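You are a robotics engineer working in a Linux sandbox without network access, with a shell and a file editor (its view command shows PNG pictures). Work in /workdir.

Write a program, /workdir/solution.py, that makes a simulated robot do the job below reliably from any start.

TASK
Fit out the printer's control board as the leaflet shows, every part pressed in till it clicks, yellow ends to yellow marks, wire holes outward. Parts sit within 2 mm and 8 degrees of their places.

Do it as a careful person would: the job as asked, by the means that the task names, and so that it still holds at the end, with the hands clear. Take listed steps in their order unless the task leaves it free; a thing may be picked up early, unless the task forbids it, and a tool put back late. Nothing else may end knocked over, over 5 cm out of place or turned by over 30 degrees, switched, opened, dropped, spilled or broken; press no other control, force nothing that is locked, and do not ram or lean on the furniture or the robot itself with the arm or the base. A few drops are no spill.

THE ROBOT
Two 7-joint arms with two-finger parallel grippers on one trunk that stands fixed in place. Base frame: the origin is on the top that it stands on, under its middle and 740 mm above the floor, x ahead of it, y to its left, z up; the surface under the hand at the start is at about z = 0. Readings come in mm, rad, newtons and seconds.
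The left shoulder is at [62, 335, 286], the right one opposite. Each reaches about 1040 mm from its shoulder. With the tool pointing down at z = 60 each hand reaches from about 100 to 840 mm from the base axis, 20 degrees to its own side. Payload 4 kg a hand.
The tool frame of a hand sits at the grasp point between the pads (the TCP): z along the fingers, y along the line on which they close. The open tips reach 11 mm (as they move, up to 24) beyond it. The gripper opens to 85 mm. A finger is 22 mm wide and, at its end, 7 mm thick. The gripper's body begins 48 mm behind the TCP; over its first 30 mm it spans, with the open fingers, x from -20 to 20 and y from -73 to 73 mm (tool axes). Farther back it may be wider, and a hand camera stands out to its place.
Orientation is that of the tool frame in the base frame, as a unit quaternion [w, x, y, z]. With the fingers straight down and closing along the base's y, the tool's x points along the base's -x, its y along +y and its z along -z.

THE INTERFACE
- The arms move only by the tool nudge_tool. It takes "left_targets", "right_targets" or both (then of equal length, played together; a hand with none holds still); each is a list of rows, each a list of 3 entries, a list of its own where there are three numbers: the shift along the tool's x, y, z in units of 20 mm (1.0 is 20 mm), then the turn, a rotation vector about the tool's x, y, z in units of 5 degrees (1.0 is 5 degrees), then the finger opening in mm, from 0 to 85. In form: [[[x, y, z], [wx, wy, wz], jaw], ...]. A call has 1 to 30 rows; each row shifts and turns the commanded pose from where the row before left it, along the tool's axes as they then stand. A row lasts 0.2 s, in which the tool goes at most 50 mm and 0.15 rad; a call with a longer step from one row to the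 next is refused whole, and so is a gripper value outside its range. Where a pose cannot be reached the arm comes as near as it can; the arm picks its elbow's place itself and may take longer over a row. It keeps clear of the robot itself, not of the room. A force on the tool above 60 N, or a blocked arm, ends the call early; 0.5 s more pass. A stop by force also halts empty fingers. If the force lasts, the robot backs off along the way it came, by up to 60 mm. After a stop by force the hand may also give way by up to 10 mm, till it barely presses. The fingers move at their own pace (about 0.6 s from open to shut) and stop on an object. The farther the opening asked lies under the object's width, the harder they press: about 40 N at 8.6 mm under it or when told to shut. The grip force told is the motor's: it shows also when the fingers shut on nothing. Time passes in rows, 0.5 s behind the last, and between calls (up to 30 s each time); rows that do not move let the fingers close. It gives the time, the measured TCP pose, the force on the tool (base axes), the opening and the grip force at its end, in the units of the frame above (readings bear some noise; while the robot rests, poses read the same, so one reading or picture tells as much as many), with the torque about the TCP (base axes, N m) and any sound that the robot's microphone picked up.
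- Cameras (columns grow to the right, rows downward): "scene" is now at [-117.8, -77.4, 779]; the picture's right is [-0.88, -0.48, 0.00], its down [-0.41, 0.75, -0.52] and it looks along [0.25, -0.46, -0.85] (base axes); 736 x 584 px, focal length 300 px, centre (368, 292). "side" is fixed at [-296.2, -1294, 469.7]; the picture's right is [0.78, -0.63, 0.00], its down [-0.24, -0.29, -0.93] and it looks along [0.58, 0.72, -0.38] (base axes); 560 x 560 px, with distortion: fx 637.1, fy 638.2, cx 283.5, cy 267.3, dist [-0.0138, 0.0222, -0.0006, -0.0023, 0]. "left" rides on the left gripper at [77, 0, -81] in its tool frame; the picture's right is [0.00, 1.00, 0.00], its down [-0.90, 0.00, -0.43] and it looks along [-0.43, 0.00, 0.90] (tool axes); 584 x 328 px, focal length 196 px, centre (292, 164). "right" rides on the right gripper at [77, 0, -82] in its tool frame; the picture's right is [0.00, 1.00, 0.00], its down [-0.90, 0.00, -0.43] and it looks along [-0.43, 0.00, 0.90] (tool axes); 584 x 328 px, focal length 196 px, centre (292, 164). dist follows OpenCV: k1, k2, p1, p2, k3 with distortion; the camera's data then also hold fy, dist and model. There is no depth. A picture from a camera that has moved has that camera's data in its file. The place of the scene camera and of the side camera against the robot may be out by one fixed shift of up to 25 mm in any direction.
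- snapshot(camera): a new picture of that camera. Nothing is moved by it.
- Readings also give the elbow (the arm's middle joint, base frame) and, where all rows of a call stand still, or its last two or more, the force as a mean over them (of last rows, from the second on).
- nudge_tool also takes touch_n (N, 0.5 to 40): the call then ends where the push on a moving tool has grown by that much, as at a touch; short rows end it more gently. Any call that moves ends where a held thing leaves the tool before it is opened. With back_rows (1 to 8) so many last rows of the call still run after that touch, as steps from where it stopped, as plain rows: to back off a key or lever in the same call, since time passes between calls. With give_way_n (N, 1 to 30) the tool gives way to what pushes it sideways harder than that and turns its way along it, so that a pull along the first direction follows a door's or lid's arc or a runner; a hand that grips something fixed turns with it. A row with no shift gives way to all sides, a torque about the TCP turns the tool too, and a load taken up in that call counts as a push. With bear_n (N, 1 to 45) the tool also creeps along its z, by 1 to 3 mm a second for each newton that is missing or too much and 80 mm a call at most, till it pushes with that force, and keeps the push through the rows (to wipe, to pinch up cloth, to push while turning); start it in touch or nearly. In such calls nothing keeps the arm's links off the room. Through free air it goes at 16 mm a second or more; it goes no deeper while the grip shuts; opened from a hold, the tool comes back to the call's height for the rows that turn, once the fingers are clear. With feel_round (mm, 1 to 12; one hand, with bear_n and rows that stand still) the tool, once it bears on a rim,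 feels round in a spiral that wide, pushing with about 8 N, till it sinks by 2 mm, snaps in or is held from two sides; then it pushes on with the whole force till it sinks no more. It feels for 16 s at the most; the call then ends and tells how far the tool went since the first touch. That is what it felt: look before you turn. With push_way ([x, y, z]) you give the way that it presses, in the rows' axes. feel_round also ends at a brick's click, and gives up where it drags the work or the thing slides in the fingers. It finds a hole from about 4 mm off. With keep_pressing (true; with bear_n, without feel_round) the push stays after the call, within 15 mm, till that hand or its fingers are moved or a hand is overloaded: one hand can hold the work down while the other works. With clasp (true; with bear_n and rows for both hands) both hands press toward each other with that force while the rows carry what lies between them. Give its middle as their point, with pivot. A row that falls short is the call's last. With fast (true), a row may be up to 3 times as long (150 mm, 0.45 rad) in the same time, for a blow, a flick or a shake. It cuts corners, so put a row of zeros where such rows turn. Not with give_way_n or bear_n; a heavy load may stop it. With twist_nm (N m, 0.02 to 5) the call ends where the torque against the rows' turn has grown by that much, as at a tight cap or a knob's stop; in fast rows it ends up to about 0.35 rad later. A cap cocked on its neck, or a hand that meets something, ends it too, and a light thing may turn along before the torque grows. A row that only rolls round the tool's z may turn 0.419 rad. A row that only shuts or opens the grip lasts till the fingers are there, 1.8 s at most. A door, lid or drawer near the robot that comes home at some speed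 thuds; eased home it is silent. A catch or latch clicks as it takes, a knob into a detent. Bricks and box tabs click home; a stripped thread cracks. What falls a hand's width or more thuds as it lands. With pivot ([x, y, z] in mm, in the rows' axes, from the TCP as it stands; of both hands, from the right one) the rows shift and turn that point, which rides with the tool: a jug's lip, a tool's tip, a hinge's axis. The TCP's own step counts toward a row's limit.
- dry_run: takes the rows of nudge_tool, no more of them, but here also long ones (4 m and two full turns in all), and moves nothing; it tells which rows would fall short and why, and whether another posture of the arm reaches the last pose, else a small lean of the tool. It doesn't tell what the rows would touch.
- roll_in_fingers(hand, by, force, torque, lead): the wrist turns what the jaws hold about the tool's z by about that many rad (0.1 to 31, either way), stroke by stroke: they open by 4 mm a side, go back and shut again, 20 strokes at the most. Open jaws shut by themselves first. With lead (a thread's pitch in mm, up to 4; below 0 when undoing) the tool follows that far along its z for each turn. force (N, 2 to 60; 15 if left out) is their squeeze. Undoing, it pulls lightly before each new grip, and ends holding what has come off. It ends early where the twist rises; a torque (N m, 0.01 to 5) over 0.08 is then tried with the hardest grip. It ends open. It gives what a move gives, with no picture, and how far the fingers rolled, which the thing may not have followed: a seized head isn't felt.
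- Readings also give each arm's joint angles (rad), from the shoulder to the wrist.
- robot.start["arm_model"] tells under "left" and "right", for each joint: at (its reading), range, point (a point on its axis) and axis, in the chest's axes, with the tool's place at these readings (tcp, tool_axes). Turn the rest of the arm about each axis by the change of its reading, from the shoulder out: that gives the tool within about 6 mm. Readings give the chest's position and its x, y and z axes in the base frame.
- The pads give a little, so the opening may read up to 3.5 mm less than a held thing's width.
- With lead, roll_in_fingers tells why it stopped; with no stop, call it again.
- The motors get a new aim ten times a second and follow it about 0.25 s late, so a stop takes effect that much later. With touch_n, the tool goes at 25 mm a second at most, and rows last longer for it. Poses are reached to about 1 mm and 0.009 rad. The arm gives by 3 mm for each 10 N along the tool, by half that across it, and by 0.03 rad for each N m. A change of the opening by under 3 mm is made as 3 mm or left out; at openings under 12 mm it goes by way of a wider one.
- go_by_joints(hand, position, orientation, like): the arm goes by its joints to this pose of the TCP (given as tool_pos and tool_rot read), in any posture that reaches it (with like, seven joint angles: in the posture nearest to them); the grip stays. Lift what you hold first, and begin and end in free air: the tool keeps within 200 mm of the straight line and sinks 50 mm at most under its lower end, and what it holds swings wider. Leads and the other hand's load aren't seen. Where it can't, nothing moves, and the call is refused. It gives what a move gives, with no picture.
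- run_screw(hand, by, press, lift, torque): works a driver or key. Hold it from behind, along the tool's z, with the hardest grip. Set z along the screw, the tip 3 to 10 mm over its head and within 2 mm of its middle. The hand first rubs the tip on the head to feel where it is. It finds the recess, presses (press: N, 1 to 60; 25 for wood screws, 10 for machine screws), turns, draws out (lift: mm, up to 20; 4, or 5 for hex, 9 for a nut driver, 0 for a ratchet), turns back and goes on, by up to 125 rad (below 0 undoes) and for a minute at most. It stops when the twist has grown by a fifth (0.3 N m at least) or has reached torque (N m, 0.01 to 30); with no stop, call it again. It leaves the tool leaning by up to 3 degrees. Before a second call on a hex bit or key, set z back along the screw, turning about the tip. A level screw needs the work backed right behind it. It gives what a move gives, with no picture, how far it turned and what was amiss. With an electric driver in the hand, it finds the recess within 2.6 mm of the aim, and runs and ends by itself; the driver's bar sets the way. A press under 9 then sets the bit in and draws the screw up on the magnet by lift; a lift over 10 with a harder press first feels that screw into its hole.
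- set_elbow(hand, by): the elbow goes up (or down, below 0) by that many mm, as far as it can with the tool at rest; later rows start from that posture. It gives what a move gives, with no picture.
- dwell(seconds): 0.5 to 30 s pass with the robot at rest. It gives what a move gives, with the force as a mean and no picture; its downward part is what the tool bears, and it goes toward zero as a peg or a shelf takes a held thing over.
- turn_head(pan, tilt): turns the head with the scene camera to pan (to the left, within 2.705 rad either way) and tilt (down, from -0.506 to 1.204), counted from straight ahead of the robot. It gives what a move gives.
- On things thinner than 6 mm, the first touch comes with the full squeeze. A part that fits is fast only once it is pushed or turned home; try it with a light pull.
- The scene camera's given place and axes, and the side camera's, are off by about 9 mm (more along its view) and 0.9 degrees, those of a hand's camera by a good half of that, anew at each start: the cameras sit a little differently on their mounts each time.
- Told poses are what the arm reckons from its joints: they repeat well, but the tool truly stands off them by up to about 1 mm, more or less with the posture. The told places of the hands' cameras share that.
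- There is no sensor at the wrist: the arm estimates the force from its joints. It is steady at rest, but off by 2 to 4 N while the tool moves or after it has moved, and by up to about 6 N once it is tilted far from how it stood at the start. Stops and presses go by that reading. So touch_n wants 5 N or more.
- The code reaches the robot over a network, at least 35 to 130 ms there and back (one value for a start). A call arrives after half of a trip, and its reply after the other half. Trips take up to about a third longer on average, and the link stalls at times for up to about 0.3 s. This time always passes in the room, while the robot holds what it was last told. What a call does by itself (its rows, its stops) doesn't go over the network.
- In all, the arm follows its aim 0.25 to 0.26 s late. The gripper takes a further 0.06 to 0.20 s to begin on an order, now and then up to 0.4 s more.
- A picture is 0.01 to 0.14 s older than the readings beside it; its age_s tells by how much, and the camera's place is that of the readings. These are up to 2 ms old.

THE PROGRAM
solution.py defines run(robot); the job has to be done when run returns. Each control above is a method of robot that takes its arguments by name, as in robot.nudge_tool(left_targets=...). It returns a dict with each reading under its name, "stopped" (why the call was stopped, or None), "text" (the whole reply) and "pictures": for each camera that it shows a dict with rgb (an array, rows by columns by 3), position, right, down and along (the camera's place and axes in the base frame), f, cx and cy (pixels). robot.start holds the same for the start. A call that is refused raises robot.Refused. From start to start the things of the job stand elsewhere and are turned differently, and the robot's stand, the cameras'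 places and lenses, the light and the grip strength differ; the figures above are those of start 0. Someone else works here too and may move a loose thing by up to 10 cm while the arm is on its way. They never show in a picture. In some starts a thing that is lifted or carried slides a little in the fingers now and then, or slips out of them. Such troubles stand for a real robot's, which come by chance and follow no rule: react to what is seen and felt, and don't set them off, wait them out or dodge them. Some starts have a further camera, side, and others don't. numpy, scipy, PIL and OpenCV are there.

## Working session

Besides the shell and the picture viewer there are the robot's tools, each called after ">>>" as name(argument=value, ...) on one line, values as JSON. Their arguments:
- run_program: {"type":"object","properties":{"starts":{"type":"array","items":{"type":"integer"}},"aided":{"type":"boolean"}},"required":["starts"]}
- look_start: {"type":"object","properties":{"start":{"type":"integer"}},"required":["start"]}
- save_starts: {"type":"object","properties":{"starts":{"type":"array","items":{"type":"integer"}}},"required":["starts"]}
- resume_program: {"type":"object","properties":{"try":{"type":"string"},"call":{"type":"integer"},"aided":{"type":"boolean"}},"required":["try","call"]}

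Start 0 reads:
t: 0.0
left_tool_pos: [459.7, -18.2, 359.2]
left_tool_rot: [0.0, 0.0, 1.0, -0.001]
left_wrist_force: [0.0, 0.0, 0.0]
left_moment: [0.0, 0.0, 0.0]
left_finger_gap: 85.0
left_grip_force: 0.1
left_joint angles: [0.445, 0.602, -0.595, 0.944, 0.325, 1.672, 2.222]
left_elbow: [274.9, 234.1, 634.9]
right_tool_pos: [206.4, -781.7, 272.3]
right_tool_rot: [0.0, 0.0, 1.0, -0.001]
right_wrist_force: [0.0, 0.0, 0.0]
right_moment: [0.0, 0.0, 0.0]
right_finger_gap: 85.0
right_grip_force: 0.0
right_joint angles: [-1.049, 0.428, 0.323, 1.44, -0.138, 1.293, -1.759]
right_elbow: [143.0, -485.1, 668.0]
chest position: [0.1, 0.1, 285.7]
chest axes: [[1.0, 0.0, 0.0], [0.0, 1.0, 0.0], [0.0, 0.0, 1.0]]
head pan, tilt: [-1.072, 1.019]
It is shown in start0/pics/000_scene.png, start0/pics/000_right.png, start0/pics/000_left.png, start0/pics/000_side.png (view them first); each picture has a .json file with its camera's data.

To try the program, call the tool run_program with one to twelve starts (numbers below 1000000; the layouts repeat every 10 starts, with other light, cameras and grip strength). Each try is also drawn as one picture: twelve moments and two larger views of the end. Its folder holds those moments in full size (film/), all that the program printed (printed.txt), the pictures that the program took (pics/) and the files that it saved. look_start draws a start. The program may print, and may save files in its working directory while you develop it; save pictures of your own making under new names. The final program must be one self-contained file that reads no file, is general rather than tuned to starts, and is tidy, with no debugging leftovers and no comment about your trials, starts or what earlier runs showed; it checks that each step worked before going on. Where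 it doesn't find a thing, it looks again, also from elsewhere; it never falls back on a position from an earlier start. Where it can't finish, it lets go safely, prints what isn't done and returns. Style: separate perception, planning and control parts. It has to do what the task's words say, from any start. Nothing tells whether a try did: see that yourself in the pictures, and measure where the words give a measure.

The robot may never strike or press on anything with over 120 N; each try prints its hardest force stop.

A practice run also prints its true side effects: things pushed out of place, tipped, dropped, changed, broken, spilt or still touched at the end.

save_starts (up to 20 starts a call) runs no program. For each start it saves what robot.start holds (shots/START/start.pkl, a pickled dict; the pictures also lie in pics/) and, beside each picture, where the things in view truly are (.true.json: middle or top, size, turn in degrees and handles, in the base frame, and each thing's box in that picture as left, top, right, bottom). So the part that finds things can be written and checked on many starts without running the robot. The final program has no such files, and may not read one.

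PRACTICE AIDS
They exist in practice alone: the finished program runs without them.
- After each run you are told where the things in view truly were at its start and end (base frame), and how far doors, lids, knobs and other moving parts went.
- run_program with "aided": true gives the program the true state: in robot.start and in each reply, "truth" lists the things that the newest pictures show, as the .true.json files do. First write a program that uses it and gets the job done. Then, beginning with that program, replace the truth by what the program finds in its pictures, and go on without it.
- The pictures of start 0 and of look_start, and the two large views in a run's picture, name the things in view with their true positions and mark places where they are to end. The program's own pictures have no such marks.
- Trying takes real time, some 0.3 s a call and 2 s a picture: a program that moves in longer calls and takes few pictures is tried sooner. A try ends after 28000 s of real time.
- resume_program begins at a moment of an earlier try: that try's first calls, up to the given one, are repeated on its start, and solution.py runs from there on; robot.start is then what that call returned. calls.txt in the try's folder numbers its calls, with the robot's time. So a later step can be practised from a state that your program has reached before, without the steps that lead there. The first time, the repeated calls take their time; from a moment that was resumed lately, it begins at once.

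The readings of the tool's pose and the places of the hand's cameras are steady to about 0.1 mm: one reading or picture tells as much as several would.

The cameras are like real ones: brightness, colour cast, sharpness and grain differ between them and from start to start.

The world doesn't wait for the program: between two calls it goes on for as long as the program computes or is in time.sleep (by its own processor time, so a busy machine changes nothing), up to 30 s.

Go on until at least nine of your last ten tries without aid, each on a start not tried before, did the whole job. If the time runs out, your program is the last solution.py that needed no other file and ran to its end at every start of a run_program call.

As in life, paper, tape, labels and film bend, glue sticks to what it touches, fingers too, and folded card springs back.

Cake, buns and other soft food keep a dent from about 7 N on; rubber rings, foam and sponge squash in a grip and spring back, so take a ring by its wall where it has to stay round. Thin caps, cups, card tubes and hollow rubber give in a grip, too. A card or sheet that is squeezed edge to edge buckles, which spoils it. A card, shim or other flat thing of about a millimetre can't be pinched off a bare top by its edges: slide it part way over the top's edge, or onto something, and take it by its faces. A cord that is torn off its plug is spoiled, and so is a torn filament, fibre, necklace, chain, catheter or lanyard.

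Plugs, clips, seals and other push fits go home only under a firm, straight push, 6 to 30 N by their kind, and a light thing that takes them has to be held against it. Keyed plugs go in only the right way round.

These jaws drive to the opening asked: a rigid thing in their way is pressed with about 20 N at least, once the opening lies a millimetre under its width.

```bash
cd /workdir; ls -laR . | head -50; cat start0/pics/*.json; nproc; free -g; python3 -c "import cv2, scipy, numpy; print(cv2.__version__, scipy.__version__, numpy.__version__)"
```

```text
.:
total 16
drwxr-xr-x  4 agent agent 4096 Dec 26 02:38 .
drwxr-xr-x 22 root  root  4096 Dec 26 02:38 ..
drwxr-xr-x  2 agent agent 4096 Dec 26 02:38 pics
drwxr-xr-x  3 agent agent 4096 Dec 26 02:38 start0

./pics:
total 8
drwxr-xr-x 2 agent agent 4096 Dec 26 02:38 .
drwxr-xr-x 4 agent agent 4096 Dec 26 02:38 ..

./start0:
total 12
drwxr-xr-x 3 agent agent 4096 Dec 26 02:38 .
drwxr-xr-x 4 agent agent 4096 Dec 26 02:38 ..
drwxr-xr-x 2 agent agent 4096 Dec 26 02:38 pics

./start0/pics:
total 1684
drwxr-xr-x 2 agent agent   4096 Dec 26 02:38 .
drwxr-xr-x 3 agent agent   4096 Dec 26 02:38 ..
-rw-r--r-- 1 agent agent    194 Jan  1  1970 000_left.json
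-rw-r--r-- 1 agent agent 255484 Jan  1  1970 000_left.png
-rw-r--r-- 1 agent agent    195 Jan  1  1970 000_right.json
-rw-r--r-- 1 agent agent 261167 Jan  1  1970 000_right.png
-rw-r--r-- 1 agent agent    197 Jan  1  1970 000_scene.json
-rw-r--r-- 1 agent agent 740669 Jan  1  1970 000_scene.png
-rw-r--r-- 1 agent agent    277 Jan  1  1970 000_side.json
-rw-r--r-- 1 agent agent 434710 Jan  1  1970 000_side.png
{"position": [382.7, -17.8, 440.9], "right": [-0.0008, 1.0, -0.0019], "down": [0.9026, 0.0015, 0.4306], "along": [0.4306, -0.0014, -0.9026], "f": 196.1, "cx": 292.0, "cy": 164.0, "age_s": 0.031}{"position": [129.9, -780.7, 353.5], "right": [-0.0005, 1.0, -0.0027], "down": [0.9027, 0.0016, 0.4303], "along": [0.4303, -0.0021, -0.9027], "f": 196.1, "cx": 292.0, "cy": 164.0, "age_s": 0.034}{"position": [-117.8, -77.4, 779.0], "right": [-0.8782, -0.4782, 0.0], "down": [-0.4075, 0.7483, -0.5234], "along": [0.2503, -0.4596, -0.8521], "f": 300.1, "cx": 368.0, "cy": 292.0, "age_s": 0.044}{"position": [-296.2, -1294.0, 469.7], "right": [0.7784, -0.6278, 0.0], "down": [-0.2366, -0.2933, -0.9263], "along": [0.5815, 0.721, -0.3768], "f": 637.1, "cx": 283.5, "cy": 267.3, "fy": 638.2, "dist": [-0.0138, 0.0222, -0.0006, -0.0023, 0], "model": "radial", "age_s": 0.123}2
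               total        used        free      shared  buff/cache   available
Mem:               3           0           3           0           0           3
Swap:              0           0           0
4.12.0 1.16.1 2.3.5
```

View /workdir/start0/pics/000_scene.png

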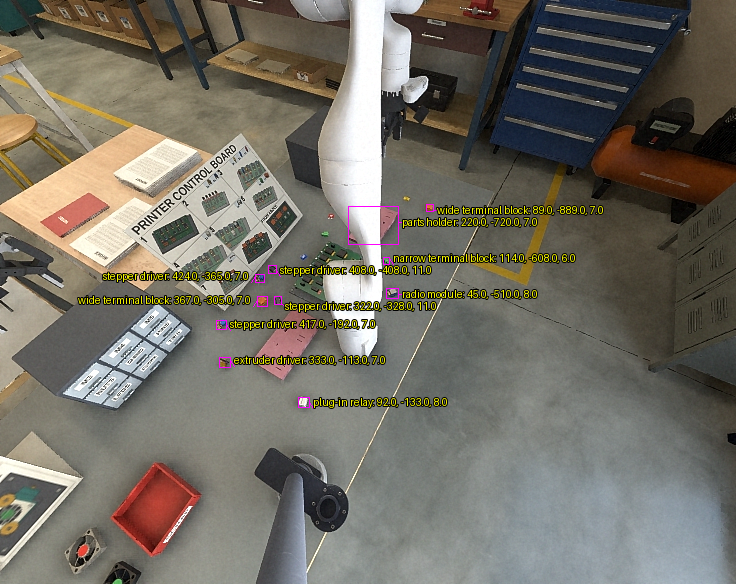

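View /workdir/start0/pics/000_right.png

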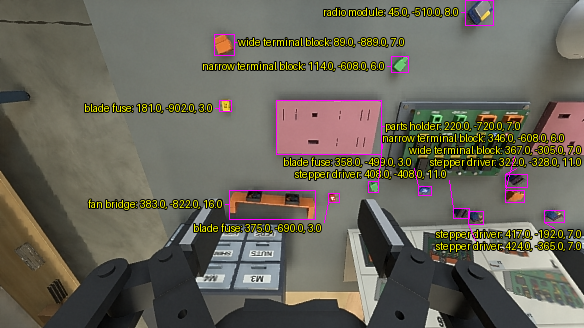

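View /workdir/start0/pics/000_left.png

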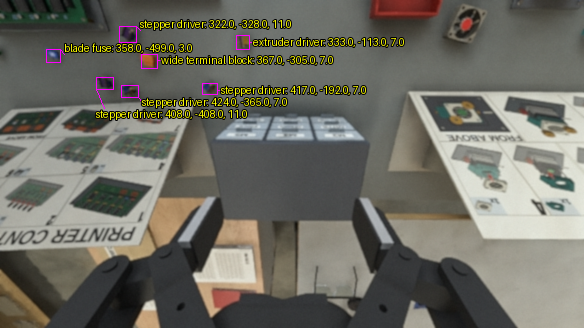

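View /workdir/start0/pics/000_side.png

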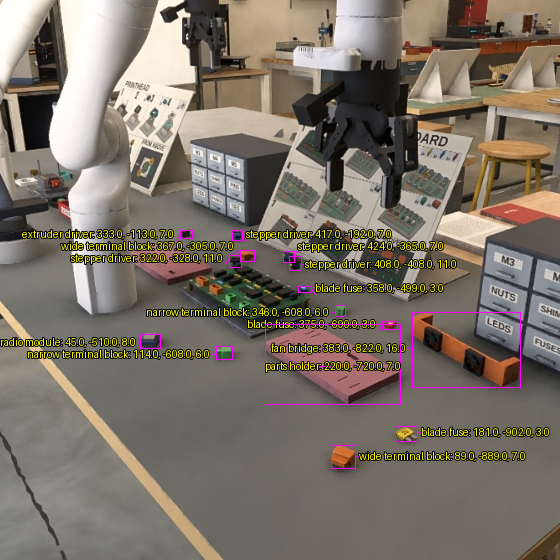

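>>> save_starts(starts=[0,1,2,3,4,5,6,7,8,9,10,11,12,13,14,15,16,17,18,19])

```text
shots/0: start.pkl, pics/000_scene.true.json, pics/000_right.true.json, pics/000_left.true.json, pics/000_side.true.json
shots/1: start.pkl, pics/000_scene.true.json, pics/000_right.true.json, pics/000_left.true.json, pics/000_side.true.json
shots/2: start.pkl, pics/000_scene.true.json, pics/000_right.true.json, pics/000_left.true.json, pics/000_side.true.json
shots/3: start.pkl, pics/000_scene.true.json, pics/000_right.true.json, pics/000_left.true.json, pics/000_side.true.json
shots/4: start.pkl, pics/000_scene.true.json, pics/000_right.true.json, pics/000_left.true.json, pics/000_side.true.json
shots/5: start.pkl, pics/000_scene.true.json, pics/000_right.true.json, pics/000_left.true.json, pics/000_side.true.json
shots/6: start.pkl, pics/000_scene.true.json, pics/000_right.true.json, pics/000_left.true.json, pics/000_side.true.json
shots/7: start.pkl, pics/000_scene.true.json, pics/000_right.true.json, pics/000_left.true.json, pics/000_side.true.json
shots/8: start.pkl, pics/000_scene.true.json, pics/000_right.true.json, pics/000_left.true.json, pics/000_side.true.json
shots/9: start.pkl, pics/000_scene.true.json, pics/000_right.true.json, pics/000_left.true.json, pics/000_side.true.json
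shots/10: start.pkl, pics/000_scene.true.json, pics/000_right.true.json, pics/000_left.true.json, pics/000_side.true.json
shots/11: start.pkl, pics/000_scene.true.json, pics/000_right.true.json, pics/000_left.true.json, pics/000_side.true.json
shots/12: start.pkl, pics/000_scene.true.json, pics/000_right.true.json, pics/000_left.true.json, pics/000_side.true.json
shots/13: start.pkl, pics/000_scene.true.json, pics/000_right.true.json, pics/000_left.true.json, pics/000_side.true.json
shots/14: start.pkl, pics/000_scene.true.json, pics/000_right.true.json, pics/000_left.true.json, pics/000_side.true.json
shots/15: start.pkl, pics/000_scene.true.json, pics/000_right.true.json, pics/000_left.true.json, pics/000_side.true.json
shots/16: start.pkl, pics/000_scene.true.json, pics/000_right.true.json, pics/000_left.true.json, pics/000_side.true.json
shots/17: start.pkl, pics/000_scene.true.json, pics/000_right.true.json, pics/000_left.true.json, pics/000_side.true.json
shots/18: start.pkl, pics/000_scene.true.json, pics/000_right.true.json, pics/000_left.true.json, pics/000_side.true.json
shots/19: start.pkl, pics/000_scene.true.json, pics/000_right.true.json, pics/000_left.true.json, pics/000_side.true.json
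```

>>> look_start(start=1)

```text
t: 0.0
left_tool_pos: [543.5, -0.0, 326.4]
left_tool_rot: [0.0, 0.0, 1.0, 0.0]
left_wrist_force: [0.0, 0.0, 0.0]
left_moment: [0.0, 0.0, 0.0]
left_finger_gap: 85.2
left_grip_force: 0.1
left_joint angles: [0.489, 0.724, -0.295, 0.764, 0.195, 1.674, 2.449]
left_elbow: [307.0, 205.0, 602.1]
right_tool_pos: [62.5, -676.6, 316.1]
right_tool_rot: [0.0, 0.0, 1.0, 0.001]
right_wrist_force: [0.0, 0.0, 0.0]
right_moment: [0.0, 0.0, 0.0]
right_finger_gap: 85.2
right_grip_force: 0.1
right_joint angles: [-1.45, 0.099, 0.131, 1.726, -0.014, 1.319, -1.557]
right_elbow: [60.1, -373.1, 703.9]
chest position: [-0.1, -0.0, 285.9]
chest axes: [[1.0, 0.0, 0.0], [0.0, 1.0, 0.0], [0.0, 0.0, 1.0]]
head pan, tilt: [-0.787, 1.025]
pictures: runs/002_start1/pics/000_scene.png, runs/002_start1/pics/000_right.png, runs/002_start1/pics/000_left.png, runs/002_start1/pics/000_side.png
```

```bash
cd /workdir; ls shots/0 shots/0/pics; python3 -c "
import pickle,json
s=pickle.load(open('shots/0/start.pkl','rb'))
for k,v in s.items():
    if k!='pictures': print(k, repr(v)[:2500])
for k,v in s['pictures'].items(): print(k,{a:(b if a!='rgb' else b.shape) for a,b in v.items()})
"; cat shots/0/pics/000_right.true.json
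```

```text
shots/0:
pics
start.pkl

shots/0/pics:
000_left.json
000_left.png
000_left.true.json
000_right.json
000_right.png
000_right.true.json
000_scene.json
000_scene.png
000_scene.true.json
000_side.json
000_side.png
000_side.true.json
stopped None
text 't: 0.0\nleft_tool_pos: [459.7, -18.2, 359.2]\nleft_tool_rot: [0.0, 0.0, 1.0, -0.001]\nleft_wrist_force: [0.0, 0.0, 0.0]\nleft_moment: [0.0, 0.0, 0.0]\nleft_finger_gap: 85.0\nleft_grip_force: 0.1\nleft_joint angles: [0.445, 0.602, -0.595, 0.944, 0.325, 1.672, 2.222]\nleft_elbow: [274.9, 234.1, 634.9]\nright_tool_pos: [206.4, -781.7, 272.3]\nright_tool_rot: [0.0, 0.0, 1.0, -0.001]\nright_wrist_force: [0.0, 0.0, 0.0]\nright_moment: [0.0, 0.0, 0.0]\nright_finger_gap: 85.0\nright_grip_force: 0.0\nright_joint angles: [-1.049, 0.428, 0.323, 1.44, -0.138, 1.293, -1.759]\nright_elbow: [143.0, -485.1, 668.0]\nchest position: [0.1, 0.1, 285.7]\nchest axes: [[1.0, 0.0, 0.0], [0.0, 1.0, 0.0], [0.0, 0.0, 1.0]]\nhead pan, tilt: [-1.072, 1.019]'
t 0.0
left_tool_pos [459.7, -18.2, 359.2]
left_tool_rot [0.0, 0.0, 1.0, -0.001]
left_wrist_force [0.0, 0.0, 0.0]
left_moment [0.0, 0.0, 0.0]
left_finger_gap 85.0
left_grip_force 0.1
left_joint angles [0.445, 0.602, -0.595, 0.944, 0.325, 1.672, 2.222]
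left_elbow [274.9, 234.1, 634.9]
right_tool_pos [206.4, -781.7, 272.3]
right_tool_rot [0.0, 0.0, 1.0, -0.001]
right_wrist_force [0.0, 0.0, 0.0]
right_moment [0.0, 0.0, 0.0]
right_finger_gap 85.0
right_grip_force 0.0
right_joint angles [-1.049, 0.428, 0.323, 1.44, -0.138, 1.293, -1.759]
right_elbow [143.0, -485.1, 668.0]
chest position [0.1, 0.1, 285.7]
chest axes [[1.0, 0.0, 0.0], [0.0, 1.0, 0.0], [0.0, 0.0, 1.0]]
head pan, tilt [-1.072, 1.019]
arm_model {'left': {'at': [0.44541, 0.60196, -0.59498, 0.9451, 0.32481, 1.67237, 2.22111], 'range': [[-3.05433, 3.05433], [-2.19911, 2.19911], [-3.05433, 3.05433], [0.03491, 2.53073], [-3.05433, 3.05433], [-2.04204, 2.04204], [-3.05433, 3.05433]], 'point': [[60.0, 330.0, -128.3], [62.3, 334.9, 0.0], [172.6, 289.3, 173.4], [275.2, 234.5, 348.8], [395.9, 66.1, 372.2], [459.6, -17.9, 383.1], [459.6, -18.1, 215.7]], 'axis': [[0.0, 0.0, -1.0], [0.4308, 0.9025, 0.0], [0.5111, -0.244, 0.8242], [0.7737, 0.5483, -0.3174], [0.6029, -0.7912, 0.1026], [0.7954, 0.6061, 0.0], [0.0007, -0.001, -1.0]], 'slides': [False, False, False, False, False, False, False], 'tcp': [459.7, -18.3, 73.6], 'tool_axes': [[-1.0, -0.0008, -0.0007], [-0.0008, 1.0, -0.001], [0.0007, -0.001, -1.0]]}, 'right': {'at': [-1.04807, 0.42708, 0.32358, 1.44077, -0.13736, 1.29416, -1.75929], 'range': [[-3.05433, 3.05433], [-2.19911, 2.19911], [-3.05433, 3.05433], [0.03491, 2.53073], [-3.05433, 3.05433], [-2.04204, 2.04204], [-3.05433, 3.05433]], 'point': [[60.0, -330.0, -128.3], [55.3, -332.7, 0.0], [93.3, -411.4, 191.5], [143.0, -485.5, 382.2], [186.8, -681.1, 324.8], [206.1, -781.2, 296.1], [206.4, -781.5, 128.6]], 'axis': [[0.0, 0.0, 1.0], [0.8665, 0.4992, 0.0], [-0.2068, 0.3589, -0.9102], [0.966, 0.2225, -0.1317], [-0.1807, 0.9454, 0.2713], [0.9822, 0.1877, 0.0001], [-0.0005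, 0.0019, 1.0]], 'slides': [False, False, False, False, False, False, False], 'tcp': [206.4, -781.7, -13.4], 'tool_axes': [[-1.0, -0.0003, -0.0005], [-0.0003, 1.0, -0.0019], [0.0005, -0.0019, -1.0]]}}
scene {'position': array([-117.8,  -77.4,  779. ]), 'right': array([-0.8782, -0.4782,  0.    ]), 'down': array([-0.4075,  0.7483, -0.5234]), 'along': array([ 0.2503, -0.4596, -0.8521]), 'f': 300.1, 'cx': 368.0, 'cy': 292.0, 'age_s': 0.044, 'rgb': (584, 736, 3)}
right {'position': array([ 129.9, -780.7,  353.5]), 'right': array([-5.0e-04,  1.0e+00, -2.7e-03]), 'down': array([0.9027, 0.0016, 0.4303]), 'along': array([ 0.4303, -0.0021, -0.9027]), 'f': 196.1, 'cx': 292.0, 'cy': 164.0, 'age_s': 0.034, 'rgb': (328, 584, 3)}
left {'position': array([382.7, -17.8, 440.9]), 'right': array([-8.0e-04,  1.0e+00, -1.9e-03]), 'down': array([0.9026, 0.0015, 0.4306]), 'along': array([ 0.4306, -0.0014, -0.9026]), 'f': 196.1, 'cx': 292.0, 'cy': 164.0, 'age_s': 0.031, 'rgb': (328, 584, 3)}
side {'position': array([ -296.2, -1294. ,   469.7]), 'right': array([ 0.7784, -0.6278,  0.    ]), 'down': array([-0.2366, -0.2933, -0.9263]), 'along': array([ 0.5815,  0.721 , -0.3768]), 'f': 637.1, 'cx': 283.5, 'cy': 267.3, 'fy': 638.2, 'dist': array([-0.0138,  0.0222, -0.0006, -0.0023,  0.    ]), 'model': 'radial', 'age_s': 0.123, 'rgb': (560, 560, 3)}
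{"time_s": 0.0, "things": [{"name": "stepper driver", "centre": [417.0, -192.0, 7.0], "size": [15.0, 20.0, 22.0], "yaw": 49.0, "tilt": 100, "foot_top_z": [-2.0, 17.0], "box": [544, 210, 564, 222]}, {"name": "stepper driver", "centre": [424.0, -365.0, 7.0], "size": [15.0, 20.0, 22.0], "yaw": 24.0, "tilt": 100, "foot_top_z": [-2.0, 17.0], "box": [468, 211, 483, 224]}, {"name": "stepper driver", "centre": [408.0, -408.0, 11.0], "size": [15.0, 20.0, 22.0], "yaw": 83.0, "tilt": 180, "foot_top_z": [0.0, 22.0], "box": [453, 208, 469, 218]}, {"name": "stepper driver", "centre": [322.0, -328.0, 11.0], "size": [15.0, 20.0, 22.0], "yaw": 50.0, "tilt": 180, "foot_top_z": [0.0, 22.0], "box": [505, 174, 527, 187]}, {"name": "extruder driver", "centre": [333.0, -113.0, 7.0], "size": [15.0, 20.0, 22.0], "yaw": -85.0, "tilt": 100, "foot_top_z": [-2.0, 17.0]}, {"name": "blade fuse", "centre": [375.0, -690.0, 3.0], "size": [6.0, 19.0, 20.0], "yaw": 108.0, "tilt": 87, "foot_top_z": [-1.0, 6.0], "box": [328, 193, 339, 202]}, {"name": "blade fuse", "centre": [358.0, -499.0, 3.0], "size": [6.0, 19.0, 20.0], "yaw": -17.0, "tilt": 87, "foot_top_z": [-1.0, 6.0], "box": [418, 186, 431, 195]}, {"name": "blade fuse", "centre": [181.0, -902.0, 3.0], "size": [6.0, 19.0, 20.0], "yaw": -89.0, "tilt": 87, "foot_top_z": [-1.0, 6.0], "box": [219, 100, 231, 111]}, {"name": "wide terminal block", "centre": [367.0, -305.0, 7.0], "size": [22.0, 14.0, 22.0], "yaw": -101.0, "tilt": 90, "foot_top_z": [0.0, 14.0], "box": [505, 190, 524, 202]}, {"name": "wide terminal block", "centre": [89.0, -889.0, 7.0], "size": [22.0, 14.0, 22.0], "yaw": 110.0, "tilt": 90, "foot_top_z": [0.0, 14.0], "box": [214, 34, 234, 55]}, {"name": "narrow terminal block", "centre": [114.0, -608.0, 6.0], "size": [12.0, 14.0, 22.0], "yaw": 147.0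, "tilt": 90, "foot_top_z": [0.0, 12.0], "box": [391, 56, 408, 72]}, {"name": "narrow terminal block", "centre": [346.0, -608.0, 6.0], "size": [12.0, 14.0, 22.0], "yaw": 30.0, "tilt": 90, "foot_top_z": [0.0, 12.0], "box": [368, 181, 378, 192]}, {"name": "plug-in relay", "centre": [92.0, -133.0, 8.0], "size": [16.0, 19.0, 22.0], "yaw": -164.0, "tilt": 90, "foot_top_z": [0.0, 16.0]}, {"name": "radio module", "centre": [45.0, -510.0, 8.0], "size": [25.0, 26.0, 16.0], "yaw": 140.0, "tilt": 0, "foot_top_z": [0.0, 16.0], "box": [465, 0, 493, 25]}, {"name": "fan bridge", "centre": [383.0, -822.0, 16.0], "size": [176.0, 32.0, 39.0], "yaw": -95.0, "tilt": 90, "foot_top_z": [0.0, 32.0], "box": [229, 190, 315, 219]}, {"name": "parts holder", "centre": [220.0, -720.0, 7.0], "size": [180.0, 96.0, 13.0], "yaw": -90.0, "tilt": 0, "foot_top_z": [0.0, 13.0], "box": [276, 100, 381, 154]}]}
```

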